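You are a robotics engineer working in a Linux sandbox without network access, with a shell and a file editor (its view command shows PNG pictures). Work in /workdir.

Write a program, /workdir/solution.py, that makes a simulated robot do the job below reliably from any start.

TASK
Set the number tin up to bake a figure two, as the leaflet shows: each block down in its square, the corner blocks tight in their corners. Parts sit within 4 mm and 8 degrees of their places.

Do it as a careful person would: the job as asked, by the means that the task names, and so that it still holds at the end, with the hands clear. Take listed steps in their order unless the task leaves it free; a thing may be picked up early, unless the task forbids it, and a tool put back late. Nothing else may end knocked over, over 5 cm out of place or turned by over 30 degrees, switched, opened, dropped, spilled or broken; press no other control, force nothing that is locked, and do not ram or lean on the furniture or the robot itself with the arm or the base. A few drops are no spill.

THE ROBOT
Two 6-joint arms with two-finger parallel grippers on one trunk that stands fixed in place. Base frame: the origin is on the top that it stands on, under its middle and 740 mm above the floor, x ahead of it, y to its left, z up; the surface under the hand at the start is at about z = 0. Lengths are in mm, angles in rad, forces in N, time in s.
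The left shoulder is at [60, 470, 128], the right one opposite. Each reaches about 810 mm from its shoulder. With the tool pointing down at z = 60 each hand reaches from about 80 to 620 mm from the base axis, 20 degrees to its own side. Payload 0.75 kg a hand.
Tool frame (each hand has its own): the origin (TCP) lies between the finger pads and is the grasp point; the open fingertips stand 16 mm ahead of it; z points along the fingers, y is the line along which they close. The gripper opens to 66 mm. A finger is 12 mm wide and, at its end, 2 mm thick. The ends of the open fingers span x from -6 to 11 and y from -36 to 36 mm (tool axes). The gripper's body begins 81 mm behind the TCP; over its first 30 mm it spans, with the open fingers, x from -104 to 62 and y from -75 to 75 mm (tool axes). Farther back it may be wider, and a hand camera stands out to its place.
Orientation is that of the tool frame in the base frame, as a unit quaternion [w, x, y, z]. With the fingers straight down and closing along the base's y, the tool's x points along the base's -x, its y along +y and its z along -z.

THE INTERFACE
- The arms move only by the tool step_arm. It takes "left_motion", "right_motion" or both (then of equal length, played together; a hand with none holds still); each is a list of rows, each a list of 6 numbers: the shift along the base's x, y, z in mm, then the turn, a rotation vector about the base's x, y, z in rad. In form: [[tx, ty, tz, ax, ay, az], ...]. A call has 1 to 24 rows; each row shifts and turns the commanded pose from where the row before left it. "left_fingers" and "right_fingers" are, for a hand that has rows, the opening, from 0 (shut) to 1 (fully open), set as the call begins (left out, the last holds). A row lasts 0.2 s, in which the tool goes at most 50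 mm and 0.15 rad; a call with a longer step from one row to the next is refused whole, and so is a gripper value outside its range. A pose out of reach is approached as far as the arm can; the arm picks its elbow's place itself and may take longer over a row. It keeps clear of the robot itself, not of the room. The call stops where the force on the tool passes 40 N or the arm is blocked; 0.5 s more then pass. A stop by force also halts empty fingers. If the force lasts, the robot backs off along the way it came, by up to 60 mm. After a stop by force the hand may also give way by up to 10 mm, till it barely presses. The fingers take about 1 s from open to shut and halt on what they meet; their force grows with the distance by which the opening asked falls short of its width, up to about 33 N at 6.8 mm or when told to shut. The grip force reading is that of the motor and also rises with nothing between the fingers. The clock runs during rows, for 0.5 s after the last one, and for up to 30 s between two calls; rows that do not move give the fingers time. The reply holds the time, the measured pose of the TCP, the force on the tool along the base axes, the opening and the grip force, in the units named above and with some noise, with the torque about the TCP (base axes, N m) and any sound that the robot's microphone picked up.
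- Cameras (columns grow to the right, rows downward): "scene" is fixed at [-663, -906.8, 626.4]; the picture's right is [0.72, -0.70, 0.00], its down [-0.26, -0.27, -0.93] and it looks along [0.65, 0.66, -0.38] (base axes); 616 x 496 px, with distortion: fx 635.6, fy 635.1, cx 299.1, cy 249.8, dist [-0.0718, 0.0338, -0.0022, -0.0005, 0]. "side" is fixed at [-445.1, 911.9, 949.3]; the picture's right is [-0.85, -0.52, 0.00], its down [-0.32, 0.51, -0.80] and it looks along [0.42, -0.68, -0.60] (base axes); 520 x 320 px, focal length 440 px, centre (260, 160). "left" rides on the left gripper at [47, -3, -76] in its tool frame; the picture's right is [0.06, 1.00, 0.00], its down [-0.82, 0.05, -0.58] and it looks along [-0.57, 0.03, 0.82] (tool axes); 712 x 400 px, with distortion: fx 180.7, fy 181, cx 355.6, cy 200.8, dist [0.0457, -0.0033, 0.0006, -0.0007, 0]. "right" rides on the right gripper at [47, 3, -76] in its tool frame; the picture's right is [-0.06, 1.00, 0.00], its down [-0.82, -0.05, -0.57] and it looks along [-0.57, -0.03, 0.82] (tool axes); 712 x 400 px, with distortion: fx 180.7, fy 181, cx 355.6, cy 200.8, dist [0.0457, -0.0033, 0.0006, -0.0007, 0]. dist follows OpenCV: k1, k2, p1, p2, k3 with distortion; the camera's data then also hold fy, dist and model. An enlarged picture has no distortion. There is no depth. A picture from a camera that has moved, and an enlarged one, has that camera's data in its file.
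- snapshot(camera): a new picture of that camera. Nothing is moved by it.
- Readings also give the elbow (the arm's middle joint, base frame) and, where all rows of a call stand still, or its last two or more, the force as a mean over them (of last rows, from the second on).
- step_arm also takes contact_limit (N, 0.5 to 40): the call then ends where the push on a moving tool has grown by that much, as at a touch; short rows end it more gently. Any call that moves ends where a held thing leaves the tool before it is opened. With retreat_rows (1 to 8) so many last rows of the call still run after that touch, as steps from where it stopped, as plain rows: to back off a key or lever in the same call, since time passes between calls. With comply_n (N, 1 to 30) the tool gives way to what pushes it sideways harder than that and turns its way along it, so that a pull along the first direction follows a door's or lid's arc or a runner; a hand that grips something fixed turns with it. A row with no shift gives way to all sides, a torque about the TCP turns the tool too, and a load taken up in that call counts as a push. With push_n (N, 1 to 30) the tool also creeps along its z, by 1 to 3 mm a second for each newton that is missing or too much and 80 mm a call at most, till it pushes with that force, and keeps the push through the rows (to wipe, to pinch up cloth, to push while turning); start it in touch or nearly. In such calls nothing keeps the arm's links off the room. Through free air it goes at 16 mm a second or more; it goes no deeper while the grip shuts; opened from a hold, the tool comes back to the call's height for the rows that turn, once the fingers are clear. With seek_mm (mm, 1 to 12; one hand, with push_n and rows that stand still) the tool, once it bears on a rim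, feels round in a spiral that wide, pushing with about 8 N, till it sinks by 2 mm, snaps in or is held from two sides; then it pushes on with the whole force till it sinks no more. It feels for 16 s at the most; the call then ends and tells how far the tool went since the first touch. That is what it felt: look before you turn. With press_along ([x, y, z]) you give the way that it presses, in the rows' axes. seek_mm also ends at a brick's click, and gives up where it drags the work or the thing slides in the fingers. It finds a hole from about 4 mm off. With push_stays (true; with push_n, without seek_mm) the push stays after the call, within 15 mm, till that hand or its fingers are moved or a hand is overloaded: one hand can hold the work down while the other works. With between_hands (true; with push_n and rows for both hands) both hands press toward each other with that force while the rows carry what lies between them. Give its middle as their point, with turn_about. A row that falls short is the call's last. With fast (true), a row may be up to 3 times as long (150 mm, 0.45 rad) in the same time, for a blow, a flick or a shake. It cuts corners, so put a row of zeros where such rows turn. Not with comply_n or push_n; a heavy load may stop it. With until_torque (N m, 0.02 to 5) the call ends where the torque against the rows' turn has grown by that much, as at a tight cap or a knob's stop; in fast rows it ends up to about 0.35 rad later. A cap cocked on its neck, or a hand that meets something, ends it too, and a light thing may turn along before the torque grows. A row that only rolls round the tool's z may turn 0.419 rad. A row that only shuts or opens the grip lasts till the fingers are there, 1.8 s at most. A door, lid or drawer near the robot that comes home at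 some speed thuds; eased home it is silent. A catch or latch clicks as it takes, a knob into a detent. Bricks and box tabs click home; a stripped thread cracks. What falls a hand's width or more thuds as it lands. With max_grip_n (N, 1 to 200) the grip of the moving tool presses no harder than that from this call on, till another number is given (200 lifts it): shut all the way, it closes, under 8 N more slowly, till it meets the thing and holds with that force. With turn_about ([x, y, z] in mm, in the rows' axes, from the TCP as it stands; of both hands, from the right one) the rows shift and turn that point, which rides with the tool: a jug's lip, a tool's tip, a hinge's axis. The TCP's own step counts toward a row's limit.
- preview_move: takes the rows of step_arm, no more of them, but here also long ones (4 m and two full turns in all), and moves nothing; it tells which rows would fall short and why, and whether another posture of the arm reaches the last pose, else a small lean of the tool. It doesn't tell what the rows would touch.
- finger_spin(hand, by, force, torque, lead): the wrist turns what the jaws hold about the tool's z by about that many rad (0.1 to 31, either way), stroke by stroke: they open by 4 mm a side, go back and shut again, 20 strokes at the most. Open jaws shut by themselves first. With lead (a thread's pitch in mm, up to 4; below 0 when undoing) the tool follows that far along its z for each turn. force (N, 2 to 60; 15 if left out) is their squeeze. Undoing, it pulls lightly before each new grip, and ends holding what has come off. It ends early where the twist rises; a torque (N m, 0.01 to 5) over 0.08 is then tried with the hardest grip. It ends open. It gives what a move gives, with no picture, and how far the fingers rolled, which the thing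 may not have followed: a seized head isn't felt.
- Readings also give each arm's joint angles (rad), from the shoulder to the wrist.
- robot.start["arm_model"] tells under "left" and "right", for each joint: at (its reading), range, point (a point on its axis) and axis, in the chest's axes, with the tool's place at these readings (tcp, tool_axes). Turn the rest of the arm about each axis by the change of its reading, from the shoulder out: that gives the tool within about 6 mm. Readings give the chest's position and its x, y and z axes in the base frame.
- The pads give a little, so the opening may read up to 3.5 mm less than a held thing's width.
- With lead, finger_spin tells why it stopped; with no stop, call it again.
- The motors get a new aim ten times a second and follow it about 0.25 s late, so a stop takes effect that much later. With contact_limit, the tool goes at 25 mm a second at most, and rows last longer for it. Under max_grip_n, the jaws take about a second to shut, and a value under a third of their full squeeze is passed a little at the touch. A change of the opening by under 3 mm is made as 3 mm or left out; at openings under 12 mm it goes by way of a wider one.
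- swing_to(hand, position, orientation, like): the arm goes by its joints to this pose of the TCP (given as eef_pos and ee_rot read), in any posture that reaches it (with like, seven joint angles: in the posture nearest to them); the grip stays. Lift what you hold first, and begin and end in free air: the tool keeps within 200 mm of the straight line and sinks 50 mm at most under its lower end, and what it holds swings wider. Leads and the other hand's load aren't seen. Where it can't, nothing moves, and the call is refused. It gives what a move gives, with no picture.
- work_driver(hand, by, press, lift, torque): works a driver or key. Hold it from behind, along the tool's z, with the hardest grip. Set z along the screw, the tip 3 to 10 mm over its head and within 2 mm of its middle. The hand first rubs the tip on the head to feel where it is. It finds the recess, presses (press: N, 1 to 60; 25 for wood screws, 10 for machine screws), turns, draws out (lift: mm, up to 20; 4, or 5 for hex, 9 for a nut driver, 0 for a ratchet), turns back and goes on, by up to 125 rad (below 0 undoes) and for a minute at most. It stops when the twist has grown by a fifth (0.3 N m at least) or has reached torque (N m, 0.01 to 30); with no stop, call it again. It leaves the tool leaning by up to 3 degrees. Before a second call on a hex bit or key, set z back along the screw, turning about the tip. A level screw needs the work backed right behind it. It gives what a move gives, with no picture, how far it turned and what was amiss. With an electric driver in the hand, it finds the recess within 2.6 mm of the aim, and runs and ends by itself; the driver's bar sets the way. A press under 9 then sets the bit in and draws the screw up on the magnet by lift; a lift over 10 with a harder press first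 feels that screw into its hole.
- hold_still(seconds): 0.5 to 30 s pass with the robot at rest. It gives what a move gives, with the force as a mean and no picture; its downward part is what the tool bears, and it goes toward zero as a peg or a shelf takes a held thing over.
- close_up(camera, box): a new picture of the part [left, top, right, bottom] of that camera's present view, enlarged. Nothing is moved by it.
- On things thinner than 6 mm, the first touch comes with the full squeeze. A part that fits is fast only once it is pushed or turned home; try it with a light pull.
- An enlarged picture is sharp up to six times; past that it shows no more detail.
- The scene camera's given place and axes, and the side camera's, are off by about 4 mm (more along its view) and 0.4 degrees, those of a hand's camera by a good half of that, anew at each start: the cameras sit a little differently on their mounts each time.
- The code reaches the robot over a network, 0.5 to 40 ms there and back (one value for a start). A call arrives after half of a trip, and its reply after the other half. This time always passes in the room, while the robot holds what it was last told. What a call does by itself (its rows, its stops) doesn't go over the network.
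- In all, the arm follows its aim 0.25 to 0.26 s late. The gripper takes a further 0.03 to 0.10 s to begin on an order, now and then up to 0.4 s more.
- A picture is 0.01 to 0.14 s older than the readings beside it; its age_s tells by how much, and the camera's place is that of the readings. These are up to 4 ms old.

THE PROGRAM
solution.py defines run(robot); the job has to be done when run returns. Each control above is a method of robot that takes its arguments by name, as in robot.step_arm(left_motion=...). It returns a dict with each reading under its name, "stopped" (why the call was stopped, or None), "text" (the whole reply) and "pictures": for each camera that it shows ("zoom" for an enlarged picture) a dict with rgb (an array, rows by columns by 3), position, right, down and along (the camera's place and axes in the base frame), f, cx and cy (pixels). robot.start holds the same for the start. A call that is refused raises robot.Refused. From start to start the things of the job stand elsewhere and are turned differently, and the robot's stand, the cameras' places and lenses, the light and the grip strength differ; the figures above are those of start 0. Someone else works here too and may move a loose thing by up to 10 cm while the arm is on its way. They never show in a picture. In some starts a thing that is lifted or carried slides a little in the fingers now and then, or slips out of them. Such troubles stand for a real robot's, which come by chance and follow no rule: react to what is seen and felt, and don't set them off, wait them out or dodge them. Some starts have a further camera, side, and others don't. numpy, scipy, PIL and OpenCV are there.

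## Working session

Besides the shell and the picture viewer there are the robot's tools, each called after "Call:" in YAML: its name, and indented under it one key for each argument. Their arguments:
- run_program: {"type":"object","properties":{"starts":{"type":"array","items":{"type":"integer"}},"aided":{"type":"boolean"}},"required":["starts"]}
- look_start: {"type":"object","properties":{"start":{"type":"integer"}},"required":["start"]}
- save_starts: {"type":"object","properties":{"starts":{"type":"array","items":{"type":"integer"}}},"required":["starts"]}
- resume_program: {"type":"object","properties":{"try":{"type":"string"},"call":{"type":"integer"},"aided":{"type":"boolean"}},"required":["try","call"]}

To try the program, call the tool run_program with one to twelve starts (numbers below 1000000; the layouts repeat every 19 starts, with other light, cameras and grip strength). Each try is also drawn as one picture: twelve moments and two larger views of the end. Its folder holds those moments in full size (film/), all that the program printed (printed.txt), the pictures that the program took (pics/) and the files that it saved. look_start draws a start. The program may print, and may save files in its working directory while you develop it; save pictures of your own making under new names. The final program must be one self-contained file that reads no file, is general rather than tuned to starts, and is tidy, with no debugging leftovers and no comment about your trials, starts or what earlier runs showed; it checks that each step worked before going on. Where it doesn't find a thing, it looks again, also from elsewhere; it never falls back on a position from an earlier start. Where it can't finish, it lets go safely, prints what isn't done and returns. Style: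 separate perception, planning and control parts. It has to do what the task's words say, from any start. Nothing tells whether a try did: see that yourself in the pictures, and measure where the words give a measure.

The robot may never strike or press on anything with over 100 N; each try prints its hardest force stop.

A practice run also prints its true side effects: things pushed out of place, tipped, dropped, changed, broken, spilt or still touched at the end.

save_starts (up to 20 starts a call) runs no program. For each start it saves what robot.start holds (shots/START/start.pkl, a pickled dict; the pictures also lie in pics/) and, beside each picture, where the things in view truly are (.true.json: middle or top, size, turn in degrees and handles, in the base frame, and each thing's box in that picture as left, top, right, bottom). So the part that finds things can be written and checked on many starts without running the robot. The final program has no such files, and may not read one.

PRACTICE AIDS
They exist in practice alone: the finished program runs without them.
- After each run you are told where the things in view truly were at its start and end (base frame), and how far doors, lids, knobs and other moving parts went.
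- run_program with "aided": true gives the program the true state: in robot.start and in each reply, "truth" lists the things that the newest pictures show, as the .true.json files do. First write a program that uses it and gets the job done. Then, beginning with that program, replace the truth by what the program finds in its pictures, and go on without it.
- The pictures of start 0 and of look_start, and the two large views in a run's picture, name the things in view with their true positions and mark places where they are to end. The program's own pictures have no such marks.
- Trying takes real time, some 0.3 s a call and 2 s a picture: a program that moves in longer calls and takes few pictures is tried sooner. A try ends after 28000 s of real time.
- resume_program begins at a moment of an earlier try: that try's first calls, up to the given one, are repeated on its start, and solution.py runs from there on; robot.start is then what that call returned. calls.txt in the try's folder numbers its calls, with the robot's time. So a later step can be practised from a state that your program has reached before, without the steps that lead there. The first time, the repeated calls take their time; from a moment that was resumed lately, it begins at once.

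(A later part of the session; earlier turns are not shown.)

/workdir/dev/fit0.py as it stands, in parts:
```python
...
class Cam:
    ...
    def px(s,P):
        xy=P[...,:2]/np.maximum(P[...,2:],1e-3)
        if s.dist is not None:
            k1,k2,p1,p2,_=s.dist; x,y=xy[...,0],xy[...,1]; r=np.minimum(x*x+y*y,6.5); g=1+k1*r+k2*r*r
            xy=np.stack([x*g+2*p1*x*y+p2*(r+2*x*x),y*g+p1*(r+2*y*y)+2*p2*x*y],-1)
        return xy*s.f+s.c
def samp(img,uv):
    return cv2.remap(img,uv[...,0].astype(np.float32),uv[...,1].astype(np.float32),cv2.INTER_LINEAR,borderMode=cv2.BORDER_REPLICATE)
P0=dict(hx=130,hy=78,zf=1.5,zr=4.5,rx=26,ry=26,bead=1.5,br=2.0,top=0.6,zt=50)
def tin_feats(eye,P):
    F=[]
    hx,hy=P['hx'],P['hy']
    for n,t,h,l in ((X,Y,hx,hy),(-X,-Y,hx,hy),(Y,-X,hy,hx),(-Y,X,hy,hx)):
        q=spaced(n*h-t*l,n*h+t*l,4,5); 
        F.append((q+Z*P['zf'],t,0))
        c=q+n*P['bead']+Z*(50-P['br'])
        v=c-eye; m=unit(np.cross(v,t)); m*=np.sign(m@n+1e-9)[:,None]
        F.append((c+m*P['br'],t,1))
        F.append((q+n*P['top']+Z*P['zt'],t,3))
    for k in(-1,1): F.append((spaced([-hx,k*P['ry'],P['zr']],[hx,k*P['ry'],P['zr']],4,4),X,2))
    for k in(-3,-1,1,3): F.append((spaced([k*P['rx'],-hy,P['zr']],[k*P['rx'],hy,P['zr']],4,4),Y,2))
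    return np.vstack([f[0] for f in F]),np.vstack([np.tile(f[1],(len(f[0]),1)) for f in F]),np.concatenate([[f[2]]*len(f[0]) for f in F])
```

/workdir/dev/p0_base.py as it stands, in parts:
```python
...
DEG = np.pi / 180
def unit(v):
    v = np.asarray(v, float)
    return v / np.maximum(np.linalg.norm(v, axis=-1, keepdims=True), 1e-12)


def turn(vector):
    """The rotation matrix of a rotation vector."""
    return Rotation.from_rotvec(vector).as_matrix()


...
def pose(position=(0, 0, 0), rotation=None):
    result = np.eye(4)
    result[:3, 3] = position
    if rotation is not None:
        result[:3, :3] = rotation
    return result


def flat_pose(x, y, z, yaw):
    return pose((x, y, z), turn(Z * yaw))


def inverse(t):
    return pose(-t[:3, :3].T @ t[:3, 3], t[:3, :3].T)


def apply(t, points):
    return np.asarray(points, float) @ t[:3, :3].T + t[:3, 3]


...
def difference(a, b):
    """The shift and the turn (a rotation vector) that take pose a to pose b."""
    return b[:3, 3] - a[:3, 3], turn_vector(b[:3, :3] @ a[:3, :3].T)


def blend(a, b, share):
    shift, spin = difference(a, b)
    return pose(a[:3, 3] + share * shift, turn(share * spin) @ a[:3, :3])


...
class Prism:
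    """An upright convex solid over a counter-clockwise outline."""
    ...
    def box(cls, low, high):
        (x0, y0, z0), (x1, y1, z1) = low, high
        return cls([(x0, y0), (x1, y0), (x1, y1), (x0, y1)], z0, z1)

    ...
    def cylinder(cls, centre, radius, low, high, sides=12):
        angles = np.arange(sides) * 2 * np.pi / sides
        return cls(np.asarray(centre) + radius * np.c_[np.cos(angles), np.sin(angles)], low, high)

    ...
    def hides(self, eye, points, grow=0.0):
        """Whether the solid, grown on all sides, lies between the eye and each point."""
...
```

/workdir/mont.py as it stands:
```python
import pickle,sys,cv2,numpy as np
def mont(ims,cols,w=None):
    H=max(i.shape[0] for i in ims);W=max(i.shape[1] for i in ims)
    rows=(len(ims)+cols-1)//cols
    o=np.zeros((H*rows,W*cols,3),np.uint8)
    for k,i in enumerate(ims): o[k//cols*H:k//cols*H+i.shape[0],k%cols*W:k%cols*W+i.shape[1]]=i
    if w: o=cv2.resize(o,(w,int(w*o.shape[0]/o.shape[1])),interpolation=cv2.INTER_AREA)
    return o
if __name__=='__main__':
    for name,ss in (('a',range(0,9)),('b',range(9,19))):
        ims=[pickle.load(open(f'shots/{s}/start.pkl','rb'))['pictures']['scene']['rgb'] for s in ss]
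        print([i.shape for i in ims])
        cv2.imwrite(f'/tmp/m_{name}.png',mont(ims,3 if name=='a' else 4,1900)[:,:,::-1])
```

View /tmp/z.png

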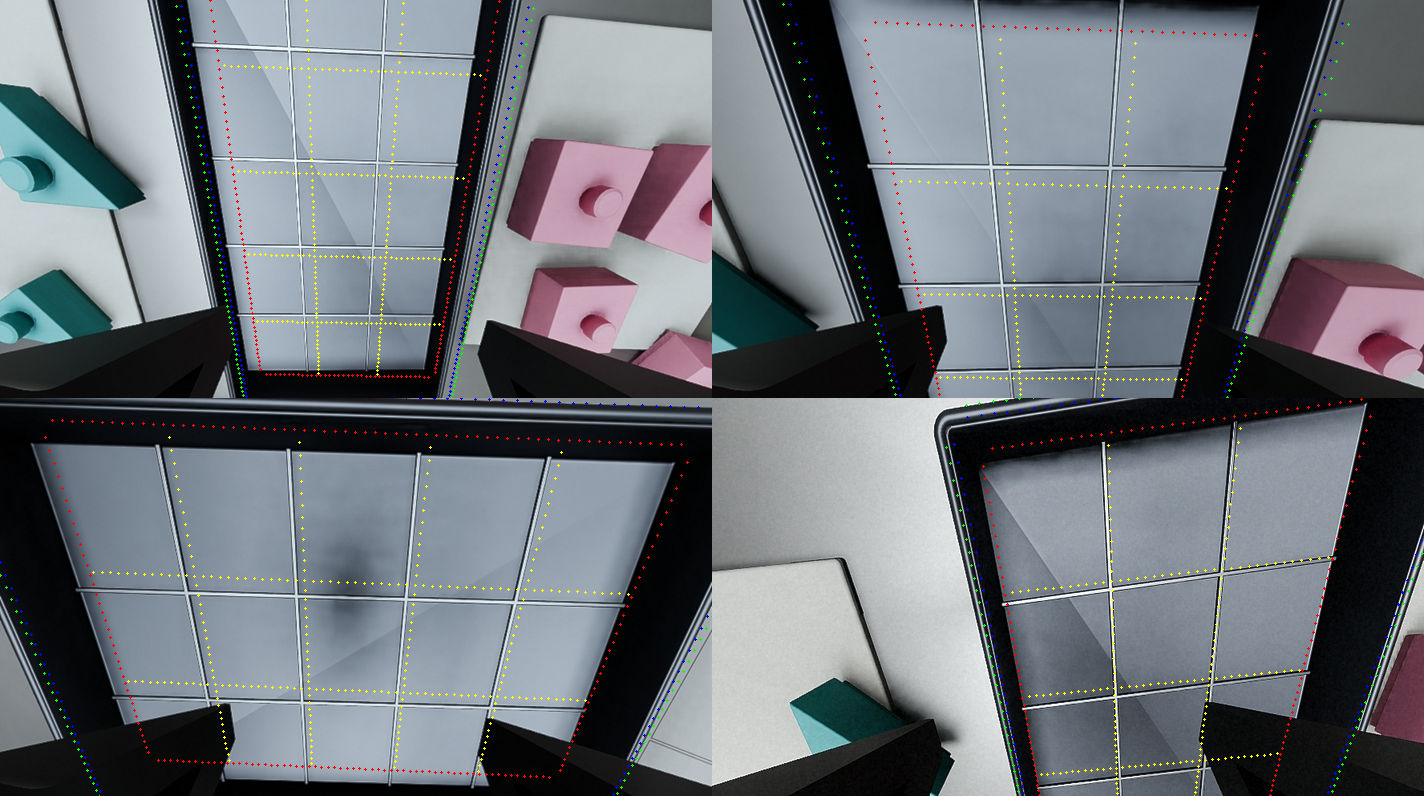

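```bash
cd /workdir/dev; cat > fit1.py <<'E'
import sys; sys.path.insert(0,'/workdir')
from fit0 import *
from scipy.optimize import least_squares
np.set_printoptions(precision=2,suppress=True,linewidth=200)
def rotq(q): return Rotation.from_quat([q[1],q[2],q[3],q[0]]).as_matrix()
s,log=pickle.load(open('../runs/006_start4/log.pkl','rb'))
tin=flat_pose(330,95,0,2*DEG)
walls=[Prism.box((-131,78,0),(131,79.5,50)),Prism.box((-131,-79.5,0),(131,-78,50)),Prism.box((130,-79,0),(131.5,79,50)),Prism.box((-131.5,-79,0),(-130,79,50))]
def match(c,T,P,reach,kinds):
    eye=inverse(T)[:3,3]
    Xs,Ts,K=tin_feats(eye,P); Pc=apply(T,Xs); uv=c.px(Pc)
    d=unit(c.px(apply(T,Xs+Ts*.5))-uv); n=np.c_[-d[:,1],d[:,0]]
    H,W=c.gray.shape
    q=Pc[:,:2]/Pc[:,2:]*181+[355.6,200.8]
    ok=(Pc[:,2]>20)&(uv[:,0]>3)&(uv[:,0]<W-4)&(uv[:,1]>3)&(uv[:,1]<H-4)&((q[:,1]<150)|((abs(q[:,0]-356)<52)))&np.isin(K,kinds)
    for w in walls: ok&=~((K!=3)&w.hides(eye,Xs,-.6))
    inw=np.sign(np.sum((c.px(apply(T,Xs-np.cross(Ts,Z)*.5))-uv)*n,1)); n*=inw[:,None]
    S=np.arange(-reach-4,reach+4.01,.5)
    prof=np.mean([samp(c.gray,uv[:,None]+n[:,None]*S[None,:,None]+d[:,None]*k) for k in(-1,0,1)],0)
    g=gaussian_filter1d(prof,1.6,1,order=1)*2; r=-gaussian_filter1d(prof,2.0,1,order=2)*4
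    resp=np.where((K==0)[:,None],g,np.where((K==1)[:,None],-g,r))
    w=resp*np.exp(-.5*(S/reach)**2)*(abs(S)<=reach); j=w.argmax(1).clip(1,len(S)-2); I=np.arange(len(j))
    a,b,cc=resp[I,j-1],resp[I,j],resp[I,j+1]; off=S[j]+.25*np.clip((a-cc)/(a-2*b+cc-1e-9),-2,2)
    ok&=(b>1.5)&(b>=a)&(b>=cc)
    return ok,uv+n*off[:,None],n,K
def res(c,T,P,m,T0):
    ok,tg,n,K=m; Xs,_,_=tin_feats(inverse(T0)[:3,3],P)
    return np.sum((c.px(apply(T,Xs))-tg)*n,1)[ok]
def upd(T,x): return T@pose(x[:3],turn(x[3:]/100))
def fit(c,T,P):
    for reach in (30,20,12,6,3,2):
        reach=max(2,reach*c.f[0]/375)
        m=match(c,T,P,reach,(0,1,2))
        x=least_squares(lambda x:np.r_[res(c,upd(T,x),P,m,T),x*.05],np.zeros(6),loss='cauchy',f_scale=reach/5).x; T=upd(T,x)
    return T
if __name__=='__main__':
    idx=[i for i in list(range(1,27,2))+[39,41,43]]
    cams=[Cam(log[i][2]) for i in idx]; Ts=[fit(c,inverse(c.pose)@tin,P0) for c in cams]
    P=dict(P0); free=['hx','hy','zf','zr','ry','bead','top','zt']
    for it in range(3):
        ms=[match(c,T,P,2,(0,1,2,3)) for c,T in zip(cams,Ts)]
        def f(x):
            Q=dict(P); Q.update(zip(free,x[:len(free)]))
            return np.concatenate([res(c,upd(T,x[len(free)+6*k:][:6]),Q,m,T) for k,(c,T,m) in enumerate(zip(cams,Ts,ms))]+[[Q['zt']-50]])
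        x=least_squares(f,np.r_[[P[k] for k in free],np.zeros(6*len(cams))],loss='cauchy',f_scale=.3,max_nfev=8).x
        P.update(zip(free,x)); Ts=[upd(T,x[len(free)+6*k:][:6]) for k,T in enumerate(Ts)]
        print({k:round(float(v),2) for k,v in P.items()})
    for i,c,T,m in zip(idx,cams,Ts,ms):
        h,r,_=log[i]; tool=pose(r[h+'_eef_pos'],rotq(r[h+'_ee_rot'])); true=tin@inverse(T)@inverse(c.pose)@tool
        d,w=difference(tool,true); rr=res(c,T,P,m,T); K=m[3][m[0]]
        print(h,tool[:3,3],'d',d,'w',w/DEG,'w tool',tool[:3,:3].T@w/DEG,[(int((K==k).sum()),round(float(np.median(abs(rr[K==k]))),2)) for k in range(4)],r[h+'_joint angles'])
E
time python3 fit1.py
```

```text
Traceback (most recent call last):
  File "/workdir/dev/fit1.py", line 45, in <module>
    x=least_squares(f,np.r_[[P[k] for k in free],np.zeros(6*len(cams))],loss='cauchy',f_scale=.3,max_nfev=8).x
      ~~~~~~~~~~~~~^^^^^^^^^^^^^^^^^^^^^^^^^^^^^^^^^^^^^^^^^^^^^^^^^^^^^^^^^^^^^^^^^^^^^^^^^^^^^^^^^^^^^^^^^
  File "/workdir/dev/fit1.py", line 44, in f
    return np.concatenate([res(c,upd(T,x[len(free)+6*k:][:6]),Q,m,T) for k,(c,T,m) in enumerate(zip(cams,Ts,ms))]+[[Q['zt']-50]])
                           ~~~^^^^^^^^^^^^^^^^^^^^^^^^^^^^^^^^^^^^^^
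  File "/workdir/dev/fit1.py", line 28, in res
    return np.sum((c.px(apply(T,Xs))-tg)*n,1)[ok]
                   ~~~~~~~~~~~~~~~~~^~~
ValueError: operands could not be broadcast together with shapes (886,2) (880,2) 

real	0m5.065s
user	0m4.653s
sys	0m0.356s
```

```bash
cd /workdir/dev; sed -i 's/q=spaced(n\*h-t\*l,n\*h+t\*l,4,5); /q=n*h+t*np.linspace(-l+5,l-5,60 if l>100 else 36)[:,None]/; s/spaced(\[-hx,k/spaced([-130,k/; s/\],\[hx,k/],[130,k/; s/,-hy,P/,-78,P/; s/,hy,P\[/,78,P[/' fit0.py; time python3 fit1.py
```

```text
{'hx': 129.84, 'hy': 77.71, 'zf': 2.21, 'zr': 4.36, 'rx': 26.0, 'ry': 26.0, 'bead': 2.16, 'br': 2.0, 'top': 0.65, 'zt': 49.82}
{'hx': 129.49, 'hy': 77.46, 'zf': 4.06, 'zr': 5.47, 'rx': 26.0, 'ry': 25.99, 'bead': 3.51, 'br': 2.0, 'top': 1.41, 'zt': 49.2}
{'hx': 129.44, 'hy': 77.44, 'zf': 4.24, 'zr': 5.56, 'rx': 26.0, 'ry': 25.99, 'bead': 3.61, 'br': 2.0, 'top': 1.53, 'zt': 48.97}
left [331.1  95.1 214.7] d [ 3.96  1.95 -2.35] w [ 2.31 -0.89 -0.05] w tool [-2.31 -0.89  0.02] [(120, 0.08), (81, 0.08), (256, 0.09), (78, 0.2)] [0.944, 0.38, 0.0, 1.091, 0.0, 1.684, 0.946]
left [375.6  98.  231.4] d [ 1.58  2.49 -6.1 ] w [ 2.89 -0.23  0.12] w tool [-2.71 -0.26 -0.99] [(124, 0.1), (89, 0.08), (266, 0.1), (84, 0.33)] [0.773, 0.77, 0.0, 0.391, 0.281, 2.173, 0.918]
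left [380.7 138.9 123.6] d [ 3.39  1.62 -1.3 ] w [ 2.4  -0.55 -0.48] w tool [-2.41 -0.53  0.42] [(79, 0.13), (31, 0.08), (149, 0.27), (35, 0.09)] [0.798, 0.396, 0.0, 1.37, 0.01, 1.396, 0.784]
left [377.6  96.7 135.8] d [ 3.12  2.52 -1.83] w [ 2.23 -0.84 -0.36] w tool [-2.23 -0.82  0.41] [(79, 0.1), (39, 0.09), (173, 0.15), (40, 0.1)] [0.867, 0.466, 0.0, 1.216, -0.003, 1.438, 0.86]
left [280.9  92.1 125.6] d [ 4.55  2.26 -1.81] w [ 2.12 -1.15 -0.59] w tool [-2.12 -1.15  0.57] [(48, 0.13), (36, 0.13), (193, 0.07), (39, 0.08)] [1.044, 0.312, 0.0, 1.492, -0.005, 1.351, 1.042]
left [280.2  49.4 134. ] d [ 4.27  2.13 -2.35] w [ 2.18 -1.27 -0.45] w tool [-2.18 -1.27  0.49] [(79, 0.13), (46, 0.05), (181, 0.08), (47, 0.05)] [1.091, 0.415, 0.0, 1.307, -0.005, 1.407, 1.093]
left [281.5  43.5 106.4] d [ 4.54  2.14 -2.19] w [ 2.1  -1.11 -0.6 ] w tool [-2.1  -1.11  0.61] [(54, 0.06), (28, 0.07), (127, 0.07), (27, 0.06)] [1.091, 0.457, 0.0, 1.333, 0.002, 1.344, 1.094]
left [327.8  92.7 116.3] d [ 4.14  3.65 -1.71] w [ 2.13 -0.88 -0.61] w tool [-0.88 -2.14  0.57] [(76, 0.06), (32, 0.2), (200, 0.08), (32, 0.09)] [0.953, 0.408, 0.0, 1.375, -0.002, 1.381, 1.738]
left [328.9  97.3 129.2] d [ 2.76  1.47 -2.26] w [ 2.11 -1.02 -0.55] w tool [-2.23  0.78  0.44] [(77, 0.1), (29, 0.11), (210, 0.07), (36, 0.09)] [0.932, 0.4, 0.0, 1.346, 0.031, 1.433, 0.141]
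left [332.8  94.5 132. ] d [ 1.61  1.55 -2.17] w [ 1.98 -0.96 -0.51] w tool [-0.97  1.99  0.46] [(131, 0.1), (26, 0.06), (215, 0.05), (61, 0.02)] [0.93, 0.394, 0.0, 1.346, 0.028, 1.414, -0.635]
left [330.4  96.  130.5] d [ 0.91  2.69 -2.44] w [ 1.78 -0.79 -0.51] w tool [0.71 1.82 0.47] [(79, 0.07), (35, 0.07), (213, 0.07), (36, 0.05)] [0.934, 0.389, 0.0, 1.36, 0.026, 1.407, -1.426]
left [329.4  96.5 135.5] d [ 3.14  1.47 -2.37] w [ 2.06 -1.1  -0.47] w tool [-2.23  0.69  0.47] [(78, 0.1), (33, 0.08), (226, 0.09), (37, 0.08)] [0.96, 0.387, 0.0, 1.344, -0.035, 1.431, 0.169]
left [327.1  92.  135.1] d [ 3.66  4.43 -1.59] w [ 2.31 -0.74 -0.43] w tool [ 0.74 -2.32  0.39] [(86, 0.11), (14, 0.2), (252, 0.06), (17, 0.16)] [0.962, 0.403, 0.0, 1.319, -0.014, 1.449, 2.527]
right [305.   -1.  223.8] d [ 3.59 -1.62 -4.15] w [ 1.34  2.26 -0.39] w tool [-1.35  2.25  0.4 ] [(61, 0.06), (85, 0.09), (232, 0.07), (77, 0.19)] [1.089, 0.84, 0.0, 0.248, 0.0, 2.053, 1.082]
right [278.9  41.9 133.1] d [ 2.37 -1.92 -4.04] w [ 1.21  2.59 -1.22] w tool [-1.2   2.59  1.24] [(80, 0.13), (44, 0.04), (161, 0.08), (53, 0.03)] [1.166, 0.805, 0.0, 0.634, 0.0, 1.695, 1.168]
right [289.2  53.6 129.3] d [ 2.85 -1.23 -4.03] w [ 1.21  2.5  -0.87] w tool [-1.63  2.24  0.87] [(83, 0.12), (44, 0.06), (166, 0.08), (44, 0.03)] [1.157, 0.995, 0.0, 0.278, 0.002, 1.866, 0.981]
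real	0m22.301s
user	0m25.323s
sys	0m0.292s
```

```bash
cd /workdir/dev; cat > fit2.py <<'E'
import sys; sys.path.insert(0,'/workdir')
from fit0 import *
from scipy.optimize import least_squares
from mont import mont
np.set_printoptions(precision=2,suppress=True,linewidth=200)
def load(run,i):
    p=json.load(open(f'../runs/{run}/pics/{i:03d}_zoom.json')); p['rgb']=cv2.imread(f'../runs/{run}/pics/{i:03d}_zoom.png')[:,:,::-1].copy(); return p
B0=dict(h=25.5,z0=6,z1=46,fi=2,fd=2,hyp=0,k=-9,kr=8,kt=6,kz=64,kb=52,nr=6.3,top=66,bev=.5)
def outline(kind,h,d): return [(-h,-h),(h,-h),(h,h),(-h,h)] if kind=='s' else [(-h,-h),(h-d*1.414,-h),(-h,h-d*1.414)]
def feats(kind,eye,P,P_):
    F=[]
    def prisms(P): return Prism(outline(kind,P['h'],P['hyp']),P['z0'],P['z1']),Prism(outline(kind,P['h']-P['fi'],P['fd']),0,P['z0'])
    for pr,pr_,foot in zip(prisms(P),prisms(P_),(0,1)):
        m=len(pr.outline); fr=pr_.normals@eye>pr_.offsets
        for i in range(m):
            for a,b,f,g,cnt in ((i,(i+1)%m,i,m+1,12),(m+i,m+(i+1)%m,i,m,12),(i,m+i,i,(i-1)%m,3 if foot else 10)):
                if not(fr[f] or fr[g]) or (foot and g==m): continue
                A,B=pr.corners[a],pr.corners[b]; q=A+(B-A)*np.linspace(.15,.85,cnt)[:,None]; t=unit(B-A)
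                n1,n2=pr.normals[f],pr.normals[g]; c=q-P['bev']*(n1+n2)/(1+n1@n2)
                if fr[f] and fr[g]: F.append((c+P['bev']*unit(n1+n2),t,1))
                else:
                    o=unit(np.cross(q-eye,t)); o*=np.sign(o@(n1+n2))[:,None]; F.append((c+o*P['bev'],t,0))
    k=np.array([P['k'],P['k'],0])*(kind=='c'); k_=np.array([P_['k'],P_['k'],0])*(kind=='c'); v=unit((eye-k_)*[1,1,0]); w=np.cross(Z,v)
    def arc(r,z,a0,a1,n):
        a=np.linspace(a0,a1,n)[:,None]*DEG; F.append((k+Z*z+r*(v*np.cos(a)+w*np.sin(a)),-v*np.sin(a)+w*np.cos(a),2))
    arc(P['kt'],P['top'],-60,60,7); arc(P['kr'],P['kz'],-60,60,7); arc(P['nr'],P['z1'],-60,60,7); 
    if abs(eye[2])<np.linalg.norm(eye[:2])*.6: arc(P['kt'],P['top'],150,210,7); arc(P['kr'],P['kb'],-50,50,5)
    else: arc(P['kr'],P['kz'],110,250,7)
    for s in(-1,1):
        F.append((k+s*w*P['kr']+Z*np.linspace(54,62,5)[:,None],Z,2))
    return np.vstack([f[0] for f in F]),np.vstack([np.broadcast_to(f[1],f[0].shape) for f in F]),np.concatenate([[f[2]]*len(f[0]) for f in F])
def match(c,T,kind,P,reach):
    eye=inverse(T)[:3,3]
    Xs,Ts,K=feats(kind,eye,P,P); Pc=apply(T,Xs); uv=c.px(Pc)
    d=unit(c.px(apply(T,Xs+Ts*.5))-uv); n=np.c_[-d[:,1],d[:,0]]
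    H,W=c.gray.shape
    ok=(Pc[:,2]>20)&(uv[:,0]>3)&(uv[:,0]<W-4)&(uv[:,1]>3)&(uv[:,1]<H-4)
    ok&=~Prism(outline(kind,P['h'],P['hyp']),P['z0'],P['z1']).hides(eye,Xs,-.7)
    ok&=(K==2)|~Prism.cylinder(np.array([P['k']]*2)*(kind=='c'),9,46,67).hides(eye,Xs)
    S=np.arange(-reach-4,reach+4.01,.5)
    prof=np.mean([samp(c.rgb,uv[:,None]+n[:,None]*S[None,:,None]+d[:,None]*k) for k in(-1,0,1)],0)
    resp=np.linalg.norm(gaussian_filter1d(prof,1.6,1,order=1)*2,axis=2)
    w=resp*np.exp(-.5*(S/reach)**2)*(abs(S)<=reach); j=w.argmax(1).clip(1,len(S)-2); I=np.arange(len(j))
    a,b,cc=resp[I,j-1],resp[I,j],resp[I,j+1]; off=S[j]+.25*np.clip((a-cc)/(a-2*b+cc-1e-9),-2,2)
    ok&=(b>2.5)&(b>=a)&(b>=cc)
    return ok,uv+n*off[:,None],n,K,P
def res(c,T,kind,P,m,T0):
    ok,tg,n,K,P_=m; Xs,_,_=feats(kind,inverse(T0)[:3,3],P,P_)
    return np.sum((c.px(apply(T,Xs))-tg)*n,1)[ok]
def upd(T,x): return T@pose(x[:3],turn(x[3:]/30))
def fit(c,T,kind,P,rs=(40,30,20,12,8,6,4,3)):
    for reach in rs:
        m=match(c,T,kind,P,reach)
        if m[0].sum()<10: break
        x=least_squares(lambda x:np.r_[res(c,upd(T,x),kind,P,m,T),x[:3]*.05*reach/4,x[3:]*reach],np.zeros(6),loss='cauchy',f_scale=reach/4,max_nfev=6).x; T=upd(T,x)
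    return T
def draw(c,T,kind,P,im):
    Xs,_,K=feats(kind,inverse(T)[:3,3],P,P)
    for u,k in zip(c.px(apply(T,Xs)),K):
        if abs(u).max()<2000: cv2.circle(im,(int(round(u[0])),int(round(u[1]))),1,[(0,0,255),(0,255,0),(0,255,255)][k],-1)
if __name__=='__main__':
    s,log=pickle.load(open('../runs/006_start4/log.pkl','rb'))
    obs=[(load('005_start4',9),'c',(258,-233,8,130)),(load('005_start4',9),'c',(417,-233,8,-98)),(load('005_start4',10),'c',(412,-107,8,-59)),(load('002_start4',6),'c',(304,-49,8,88)),(load('002_start4',6),'c',(417,-233,8,-98)),(load('002_start4',5),'s',(313,314,8,166)),(log[29][2],'s',(313,314,8,166)),(log[27][2],'s',(313,314,8,166)),(log[27][2],'s',(311,238,8,88)),(log[51][2],'c',(304,-49,8,88)),(log[49][2],'c',(304,-49,8,88)),(log[53][2],'c',(258,-233,8,130))]
    ims=[];fits=[]
    for p,kind,(x,y,z,a) in obs:
        c=Cam(p); best=None
        for k in range(4 if kind=='c' else 1):
            T=fit(c,inverse(c.pose)@flat_pose(x,y,z,(a+90*k)*DEG),kind,B0); m=match(c,T,kind,B0,3); r=res(c,T,kind,B0,m,T); sc=(abs(r)<1.5).sum()
            if best is None or sc>best[0]: best=(sc,k,T)
        print(kind,best[:2],(c.pose@best[2])[:3,3]); fits.append((c,kind,best[2]))
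    P=dict(B0); free=['z0','z1','fi','fd','hyp','k','kr','kt','kz','kb','nr','top','bev']
    for it in range(4):
        ms=[match(c,T,kind,P,(8,5,3,2)[it]*(1 if c.f[0]>1000 else .6)) for c,kind,T in fits]
        def f(x):
            Q=dict(P); Q.update(zip(free,x[:len(free)]))
            return np.concatenate([res(c,upd(T,x[len(free)+6*k:][:6]),kind,Q,m,T) for k,((c,kind,T),m) in enumerate(zip(fits,ms))])
        x=least_squares(f,np.r_[[P[k] for k in free],np.zeros(6*len(fits))],loss='cauchy',f_scale=.5,max_nfev=8).x
        P.update(zip(free,x)); fits=[(c,kind,upd(T,x[len(free)+6*k:][:6])) for k,(c,kind,T) in enumerate(fits)]
        print({k:round(float(v),2) for k,v in P.items()})
    for c,kind,T in fits:
        im=c.rgb[:,:,::-1].astype(np.uint8).copy(); draw(c,T,kind,P,im); u=c.px(apply(T,[0,0,35])).astype(int); 
        im=cv2.copyMakeBorder(im,400,400,400,400,0)[u[1]+180:u[1]+620,u[0]+180:u[0]+620]; ims.append(im)
    cv2.imwrite('/tmp/z.png',mont(ims,4))
E
time python3 fit2.py
```

```text
c (np.int64(61), 0) [ 259.38 -233.78    7.01]
c (np.int64(43), 1) [ 391.16 -245.22   19.03]
c (np.int64(63), 0) [ 411.84 -106.36    7.81]
c (np.int64(107), 0) [302.85 -49.03   7.65]
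c (np.int64(82), 0) [ 418.97 -233.28    8.05]
s (np.int64(78), 0) [264.72 252.61  26.91]
s (np.int64(83), 0) [316.48 307.05   4.47]
s (np.int64(83), 0) [308.34 315.44   4.4 ]
s (np.int64(65), 0) [306.64 228.88   4.41]
c (np.int64(67), 0) [308.53 -51.84   7.61]
c (np.int64(82), 0) [308.02 -54.16   7.18]
c (np.int64(81), 0) [ 262.12 -236.93   11.12]
{'h': 25.5, 'z0': 6.45, 'z1': 45.82, 'fi': 1.35, 'fd': 1.81, 'hyp': 0.21, 'k': -10.27, 'kr': 7.55, 'kt': 5.86, 'kz': 64.49, 'kb': 52.11, 'nr': 5.83, 'top': 65.88, 'bev': 0.31}
{'h': 25.5, 'z0': 6.45, 'z1': 45.78, 'fi': 1.32, 'fd': 1.74, 'hyp': 0.19, 'k': -10.35, 'kr': 7.53, 'kt': 5.97, 'kz': 64.4, 'kb': 52.1, 'nr': 5.79, 'top': 65.89, 'bev': 0.33}
{'h': 25.5, 'z0': 6.38, 'z1': 45.88, 'fi': 1.29, 'fd': 1.64, 'hyp': 0.18, 'k': -10.36, 'kr': 7.57, 'kt': 6.0, 'kz': 64.56, 'kb': 51.88, 'nr': 5.78, 'top': 66.07, 'bev': 0.31}
{'h': 25.5, 'z0': 6.39, 'z1': 45.85, 'fi': 1.3, 'fd': 1.6, 'hyp': 0.16, 'k': -10.37, 'kr': 7.56, 'kt': 6.01, 'kz': 64.51, 'kb': 51.68, 'nr': 5.71, 'top': 66.03, 'bev': 0.34}
real	0m30.306s
user	0m30.716s
sys	0m0.291s
```

View /tmp/z.png

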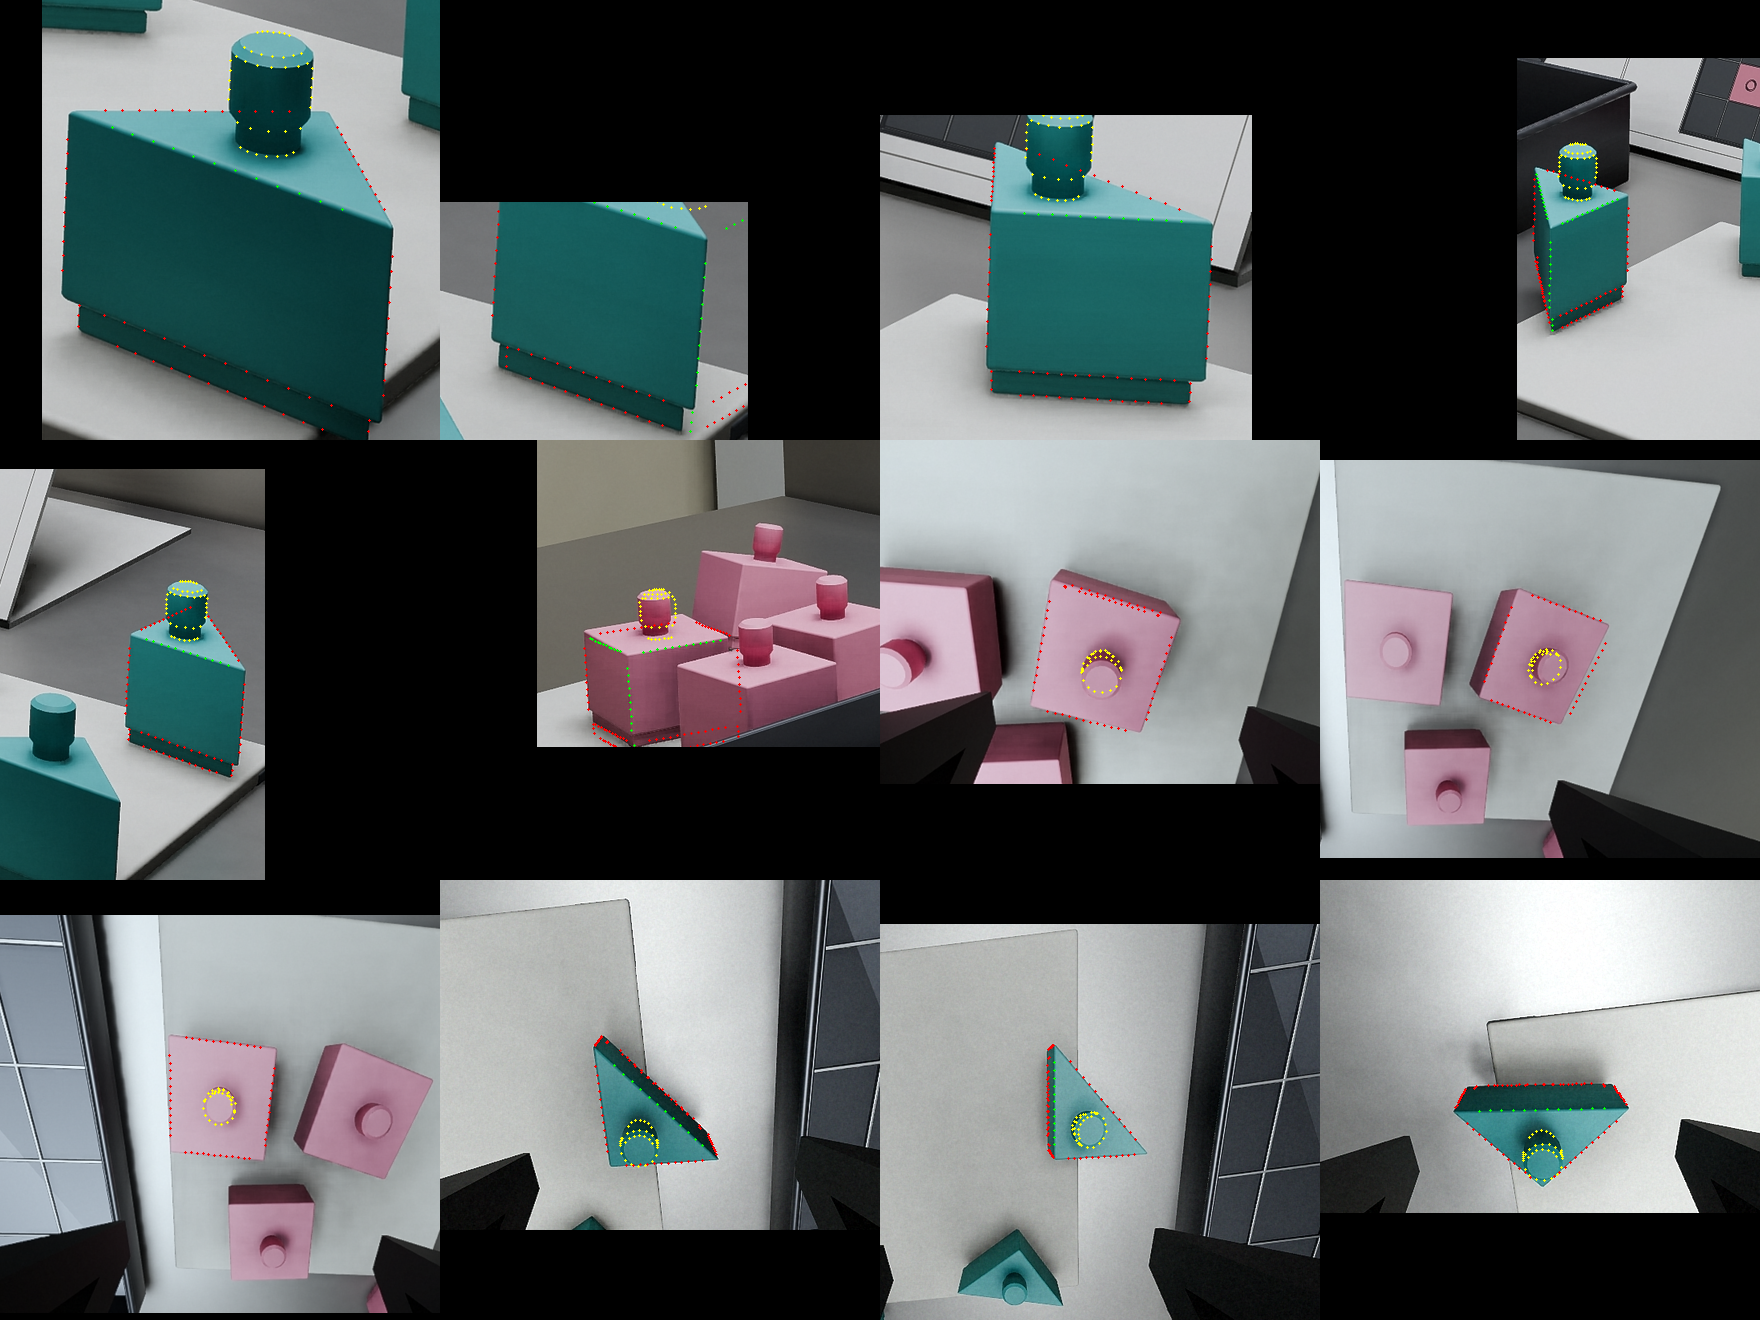

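```bash
cd /workdir/dev; cat > kin.py <<'E'
from p0_base import *
import pickle,re
np.set_printoptions(precision=2,suppress=True,linewidth=200)
def rotq(q): return Rotation.from_quat([q[1],q[2],q[3],q[0]]).as_matrix()
class K:
    def __init__(s,start,h):
        m=start['arm_model'][h]; J=[0,1,3,4,5,6]
        s.at=np.array(m['at'])[J]; s.pt=np.array(m['point'])[J]+start['chest position']; s.ax=unit(np.array(m['axis'])[J])
        R=np.array(m['tool_axes']).T; u,_,vt=np.linalg.svd(R); s.tool=pose(np.array(m['tcp'])+start['chest position'],u@vt)
    def fk(s,q):
        T=np.eye(4); P=[];A=[]
        for a,p,dq in zip(s.ax,s.pt,q-s.at):
            P.append(apply(T,p));A.append(T[:3,:3]@a); R=turn(a*dq); T=T@pose(p-R@p,R)
        T=T@s.tool; P=np.array(P);A=np.array(A)
        return T,np.vstack([np.cross(A,T[:3,3]-P).T,A.T]),P
    def ik(s,T,q):
        for i in range(20):
            C,J,_=s.fk(q); q=q+np.linalg.solve(J,np.concatenate(difference(C,T)))
        return q
if __name__=='__main__':
    s,log=pickle.load(open('../runs/006_start4/log.pkl','rb'))
    for h in('left','right'):
        k=K(s,h); 
        T,J,P=k.fk(np.zeros(6)); print(P,T)
        for hh,r,_ in log[::6]:
            q=np.array(r[h+'_joint angles'])[[0,1,3,4,5,6]]; T,J,P=k.fk(q); d,w=difference(T,pose(r[h+'_eef_pos'],rotq(r[h+'_ee_rot']))); print(d,w/DEG)
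    k=K(s,'left'); T=pose(s['left_eef_pos'],rotq(s['left_ee_rot'])); C=T.copy(); q=k.at
    num=lambda t:np.array([float(x) for x in t.split()])
    for l in open('../runs/006_start4/printed.txt'):
        m=re.match(r'left cmd \[(.*?)\] \[(.*?)\] got \[(.*?)\] \[(.*?)\] at \[(.*?)\] F \[(.*?)\]',l)
        if not m: continue
        d,w,gd,gw,at=[num(m.group(i)) for i in range(1,6)]
        C=pose(C[:3,3]+d,turn(w*DEG)@C[:3,:3]); T=pose(at,turn(gw*DEG)@T[:3,:3])
        q0=q
        for a in (.25,.5,.75,1): q=k.ik(blend(k.fk(q)[0],T,a),q)
        qc=k.ik(C,q); print('dq',(q-q0)*1000,'lag',(qc-q)*1000)
E
python3 kin.py | awk 'NR<42 || NR%1==0' | cut -c1-150 | head -120
```

```text
[[ 60.   470.1   80.1 ]
 [ 60.   470.1  128.1 ]
 [119.55 470.11 428.09]
 [119.53 470.14 628.15]
 [119.62 470.08 728.16]
 [119.72 470.12 832.87]] [[  1.     0.    -0.   119.65]
 [ -0.     1.    -0.   470.11]
 [  0.     0.     1.   927.88]
 [  0.     0.     0.     1.  ]]
[-0.23 -0.56 -0.04] [-0.06  0.05 -0.06]
[-0.33  0.05 -0.51] [0.02 0.06 0.02]
[ 0.1  -0.56  0.39] [-0.03 -0.08 -0.02]
[ 0.19 -0.83 -0.03] [ 0.   -0.16 -0.16]
[-0.06  0.07 -0.74] [-0.03  0.09  0.06]
[-0.2  -0.29  0.15] [-0.05  0.06 -0.03]
[ 0.04 -0.    0.65] [-0.05 -0.05  0.09]
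[ 0.69  0.08 -0.09] [-0.1  -0.07  0.09]
[ 0.04  0.14 -0.39] [-0.04  0.03  0.09]
[[  60.   -469.9    80.1 ]
 [  60.   -469.9   128.1 ]
 [ 119.51 -469.86  428.17]
 [ 119.52 -469.87  628.18]
 [ 119.57 -469.95  728.16]
 [ 119.56 -469.92  832.87]] [[   1.     -0.     -0.    119.48]
 [   0.      1.     -0.   -469.94]
 [   0.      0.      1.    927.88]
 [   0.      0.      0.      1.  ]]
[ 0.05 -0.33 -0.39] [-0.11  0.09 -0.  ]
[-0.05 -0.33 -0.29] [ 0.    0.09 -0.12]
[-0.05 -0.33 -0.29] [ 0.    0.09 -0.12]
[-0.39 -0.14 -0.19] [ 0.    0.09 -0.  ]
[-0.39 -0.24 -0.09] [ 0.   -0.03 -0.  ]
[ 0.21 -0.3  -0.09] [ 0.04  0.03 -0.13]
[ 0.36 -0.25  0.2 ] [ 0.13 -0.08 -0.13]
[-0.24  0.12 -0.51] [-0.08  0.02  0.02]
[ 0.08 -0.48 -0.08] [ 0.08 -0.02 -0.08]
dq [  60.22  163.37  -27.35    0.34 -139.5    60.66] lag [  2.79  15.23 -25.23  -0.22  -0.09   6.78]
dq [ 0.18  3.2  -4.26  0.02  1.05  2.1 ] lag [  2.61  12.03 -20.97  -0.24  -1.15   4.68]
dq [-0.23 -0.57  0.53  1.13 -1.52 -0.12] lag [  2.84  12.59 -21.5   -1.37   0.37   4.8 ]
dq [-0.05  0.57 -0.88 -0.    0.31 -0.05] lag [  2.89  12.02 -20.61  -1.37   0.06   4.84]
dq [ 0.37  4.54 -6.68 -1.56  1.01  0.2 ] lag [  0.77   9.92 -17.73   0.19   0.4    2.89]
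dq [ 0.13  0.33 -0.52  0.    0.18  0.13] lag [ -1.1   12.04 -21.03   0.18   1.58   1.01]
dq [ 0.16  5.45 -8.1  -0.43 -0.03  0.11] lag [ -3.01   9.07 -16.78   0.62   2.98  -0.85]
dq [-0.87  3.31 -4.81  1.12 -0.06 -2.67] lag [ -3.88   8.24 -15.84  -0.5    4.43   0.08]
dq [ -3.32   5.16 -11.37  -0.01   6.22  -3.31] lag [-2.3   5.58 -8.37 -0.49 -0.38  1.66]
dq [-0.17  0.3  -0.8  -0.    0.5  -0.17] lag [-0.39  2.78 -3.67 -0.49 -2.29  3.57]
dq [ 0. -0.  0.  0.  0.  0.] lag [ 1.35  0.3   0.2  -0.49 -3.67  5.31]
dq [ 0.58 -0.17  2.28 -1.13 -0.56  2.37] lag [ 2.52 -2.01  1.77  0.64 -4.49  4.68]
dq [ 1.06 -0.13  5.25 -0.81 -0.75  0.97] lag [ 3.21 -4.34  0.34  1.45 -5.1   5.46]
dq [ 1.61 -0.06  6.15  2.15 -2.18  1.83] lag [ 3.36 -6.73 -2.02 -0.71 -4.27  5.38]
dq [ 1.98  0.19  0.71  0.03 -0.9   1.98] lag [ 3.13 -9.34  1.04 -0.73 -4.7   5.15]
dq [ 1.78 -1.49  6.03  0.46 -1.86  1.83] lag [  3.11 -10.27  -1.25  -1.2   -4.17   5.09]
dq [ 0.  0. -0. -0.  0.  0.] lag [ -2.16  -2.98 -12.56  -1.2   -0.15  -0.18]
dq [-5.34 -0.14 -4.86 -0.98 -0.6  -5.44] lag [ -2.06   4.57 -19.23  -0.22   4.57   0.02]
dq [-0.17  0.29 -0.78 -0.    0.5  -0.17] lag [ 3.35 -3.13 -6.91 -0.22 -0.05  5.43]
dq [ 0.17 -0.25  0.38  0.   -0.14  0.17] lag [ 1.91 -6.27 -2.04 -0.22 -1.78  3.99]
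dq [ 0.  0.  0. -0. -0.  0.] lag [ 0.64 -9.63  3.17 -0.22 -3.63  2.71]
dq [ 1.18 -1.67  6.98 -2.36 -2.06  0.94] lag [ -1.81 -11.32   1.37   2.14  -3.39   0.49]
dq [-0.07  1.67  5.83  0.9  -1.9   0.02] lag [ -3.03 -16.32   0.69   1.24  -3.3   -0.81]
dq [-0.17 -0.15  2.95  0.43 -0.12 -0.13] lag [ -4.15 -19.49   2.85   0.81  -4.98  -1.97]
dq [ 0.54 -1.22  1.55 -1.55 -1.45  0.41] lag [ -3.41 -14.95  -3.81   2.37  -1.73  -1.09]
dq [-0.    0.04 -0.39 -0.    0.35 -0.  ] lag [ -2.12 -11.65  -8.57   2.37  -0.28   0.2 ]
dq [-0.49 -1.2   1.18  1.12 -1.53 -0.39] lag [ -0.36  -7.1  -14.92   1.24   3.08   1.86]
dq [ 0.1  -0.48 -5.34 -0.89  0.21  0.02] lag [  0.81  -3.25 -14.8    2.14   4.71   3.12]
dq [ 1.4   0.42 -2.67  1.15  0.7   1.51] lag [  0.68  -0.28 -17.38   0.99   5.87   2.88]
dq [-0.49 -0.76 -7.89  0.8   4.27 -0.41] lag [  2.43   3.88 -14.77   0.19   3.48   4.55]
dq [ 2.46  2.2  -7.11 -1.55  3.79  2.29] lag [  1.23   5.1  -12.99   1.74   1.6    3.51]
dq [-0.62  0.22  0.67  1.56  0.23 -0.45] lag [-1.94 -5.32  2.2   0.17 -4.29  0.17]
dq [-1.19 -2.05 16.66 -1.49 -5.75 -3.26] lag [ -4.57 -13.33   1.08   1.67  -4.02  -0.4 ]
dq [-0.14 -0.29  0.12  0.03  0.17  1.78] lag [ -0.6   -2.98 -14.58   1.64   1.29   1.65]
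dq [-0.    0.08 -0.79 -0.    0.71 -0.  ] lag [ -0.6   -2.58 -17.88   1.64   4.19   1.66]
dq [-1.46 -0.06 -7.98  2.35  4.79 -1.23] lag [  0.86  -2.03 -14.01  -0.71   3.03   2.89]
dq [ 0.88  1.12 -7.78 -1.55  5.53  0.71] lag [ -0.02  -2.64 -10.38   0.85   1.13   2.18]
dq [-0.44 -1.18 -3.21  1.13  2.84 -0.31] lag [  0.42  -0.93 -11.34  -0.28   1.95   2.49]
dq [-0.1   1.41 -3.87 -0.    2.46 -0.09] lag [  0.52  -1.8  -11.68  -0.28   3.15   2.59]
dq [ 0.    0.05 -0.41  0.    0.36  0.  ] lag [ 0.52 -2.4  -7.06 -0.28 -0.87  2.58]
dq [ 0.13  0.34 -0.53  0.    0.19  0.13] lag [ 0.39 -3.26 -2.36 -0.29 -4.71  2.46]
dq [ 0.26 -1.37  2.44 -0.43 -3.76  0.21] lag [ 0.13 -2.4  -0.66  0.14 -4.59  2.24]
dq [ 0.83  0.48  2.28 -1.56 -3.88  0.65] lag [-0.7  -3.37  1.18  1.7  -4.34  1.59]
dq [-0.75 -0.85  7.7   1.56 -5.72 -0.58] lag [ 0.05 -2.99 -2.43  0.14 -2.23  2.16]
dq [ 0.08  0.87 -1.02  0.    0.15  0.08] lag [-0.03 -4.32  2.66  0.14 -5.99  2.08]
dq [ 0.52 -0.85  2.99 -0.43 -4.82  0.47] lag [-0.55 -3.91  3.7   0.57 -4.77  1.61]
dq [-0.13 -0.34  0.52 -0.   -0.19 -0.13] lag [-0.42 -2.2  -9.01  0.57  6.23  1.74]
dq [-0.43  0.56 -8.22  0.9  13.26 -0.33] lag [  0.01  -1.24 -13.22  -0.33   3.88   2.08]
dq [ 0.17 -0.1  -0.2  -0.43 -2.38  0.12] lag [-0.16 -2.66 -0.59  0.1  -4.64  1.95]
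dq [ 0.28  0.04  0.62 -7.21 -0.89 -0.52] lag [  3.96   9.19 -19.6   -2.96  16.92   5.57]
dq [  5.98  10.24 -19.64  -7.98  30.8    6.82] lag [  2.33  11.01 -18.55  -5.17   6.9    1.52]
dq [  4.43  12.4  -18.61 -15.35  17.46   1.98] lag [  2.19  10.86 -18.75   0.03  10.3    1.98]
dq [ 0.18 -0.5   2.21  3.08 -9.42 -1.27] lag [-2.28 -0.89 -2.15  7.1  -1.15  0.8 ]
dq [ -4.73   0.86  16.81  15.16 -21.78  -2.38] lag [ -1.9  -13.82  -0.38   2.13  -0.15   0.41]
dq [ -4.85 -10.57  23.74  11.4  -22.19  -3.4 ] lag [ -1.45 -15.14  -5.72   1.     1.37   0.71]
dq [-5.08 -1.4   1.3  10.84  5.64 -3.86] lag [ -2.45  -5.13 -20.3    4.36  10.71   0.26]
dq [-3.59 -0.14 -6.95 13.25  9.46 -1.96] lag [ -4.89   3.76 -26.69   5.23  16.3   -1.76]
dq [ -7.94   5.9  -28.9   15.39  29.46  -3.19] lag [ -2.92   6.73 -11.2    3.9    1.97  -2.23]
dq [ -0.27   0.15   4.15  -8.06 -10.28   0.31] lag [ 3.31 -2.29 -1.95 -2.1  -2.88  1.12]
dq [  6.13   1.06  16.91 -11.58 -19.16   6.29] lag [  3.21 -12.09  -5.51  -4.64   1.23  -1.19]
dq [  4.08  -2.11  10.84 -12.09 -12.66   2.56] lag [  5.21 -18.59  -3.07  -6.74  -1.09   0.56]
dq [ 1.07 -1.12  1.4  -1.37 -1.5  18.91] lag [  4.15 -17.47  -4.46  -5.36   0.4   -0.9 ]
dq [ 0.13 -0.8   0.58  0.22  0.16 10.1 ] lag [  4.02 -16.68  -5.04  -5.58   0.23   6.45]
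dq [ 1.4   0.49 -1.44 -2.56  1.32 17.06] lag [  2.61 -17.17  -3.59  -3.01  -1.11   6.85]
dq [ 0.16 -1.63  1.54 -0.04  0.09 -1.76] lag [  2.46 -15.54  -5.14  -2.98  -1.19  -8.84]
dq [  0.5   -0.97   1.17  -1.88  -1.29 -25.69] lag [  1.96 -14.56  -6.31  -1.11   0.11  -0.6 ]
dq [ -0.55  -1.65   1.88   0.98  -1.9  -12.51] lag [  2.51 -12.91  -8.19  -2.1    2.02  -5.54]
dq [ 2.85 -1.52 -5.07 -0.95  0.98 -3.17] lag [  4.84 -22.94 -10.36  -2.75   1.45  -5.41]
dq [-170.91  388.34 -697.14  280.88  488.76  -26.66] lag [-1049.52 -1580.5  -1763.32  3391.08 -1418.66  8767.41]
dq [  23.55 -371.85  976.51 -271.52 -775.98 -134.89] lag [ -1.4   -3.36 -24.27   4.51  16.01  -5.97]
dq [  70.04   68.48 -151.24  -13.15   40.51   76.24] lag [ -4.08  28.56 -56.68   6.71  37.17  -2.9 ]
dq [ 177.45 -152.94  274.97   -3.08  -86.36  180.35] lag [-11.96  -1.32 -23.    14.73  17.26  -9.23]
dq [  46.31  101.69 -186.38    0.44   55.42   51.89] lag [ -9.05  26.47 -53.46  20.51  33.62  -8.02]
dq [  0.69  42.96  24.22   6.31 -61.77   1.55] lag [ -7.58  28.88 -36.83  20.48  23.62 -11.7 ]
dq [-137.86  -48.83   45.22   -0.85   33.8   644.27] lag [-16.07  -9.91 -20.23  26.98   8.5  -21.39]
dq [  -20.09    -9.06   -28.84    28.26    53.72 -1597.13] lag [ -0.38   9.1  -53.19  -7.47  34.69   2.36]
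dq [  -1.48   -4.43   -2.99   -4.19  -19.28 -776.66] lag [ 11.14  -6.06 -22.38 -24.81   6.45   7.46]
dq [   2.44   -7.34   16.64   -0.59   -8.22 -791.03] lag [ 14.51 -20.44   1.93 -28.12 -26.84  11.01]
dq [  26.84   -0.53  -15.76  -59.57   25.28 1595.34] lag [  7.16  27.13 -53.92  -9.28  35.84   9.78]
dq [  -0.31   14.84  -22.25   23.54   15.3  2357.8 ] lag [-16.66  -0.74   6.61  26.2  -35.79 -12.44]
dq [ -285.08  -399.99   356.9     25.98    37.92 -1837.22] lag [ -7.28   7.5  -19.46   8.21  22.57 -15.84]
dq [-126.34 -164.2   396.56   -3.09 -253.95 -148.7 ] lag [ -4.46  23.64 -25.14  -3.26  12.07  -7.51]
dq [  -1.35 -251.95 -259.45   -5.62  514.48    3.37] lag [  8.97   9.86 -17.15  -7.84  13.87   7.47]
```

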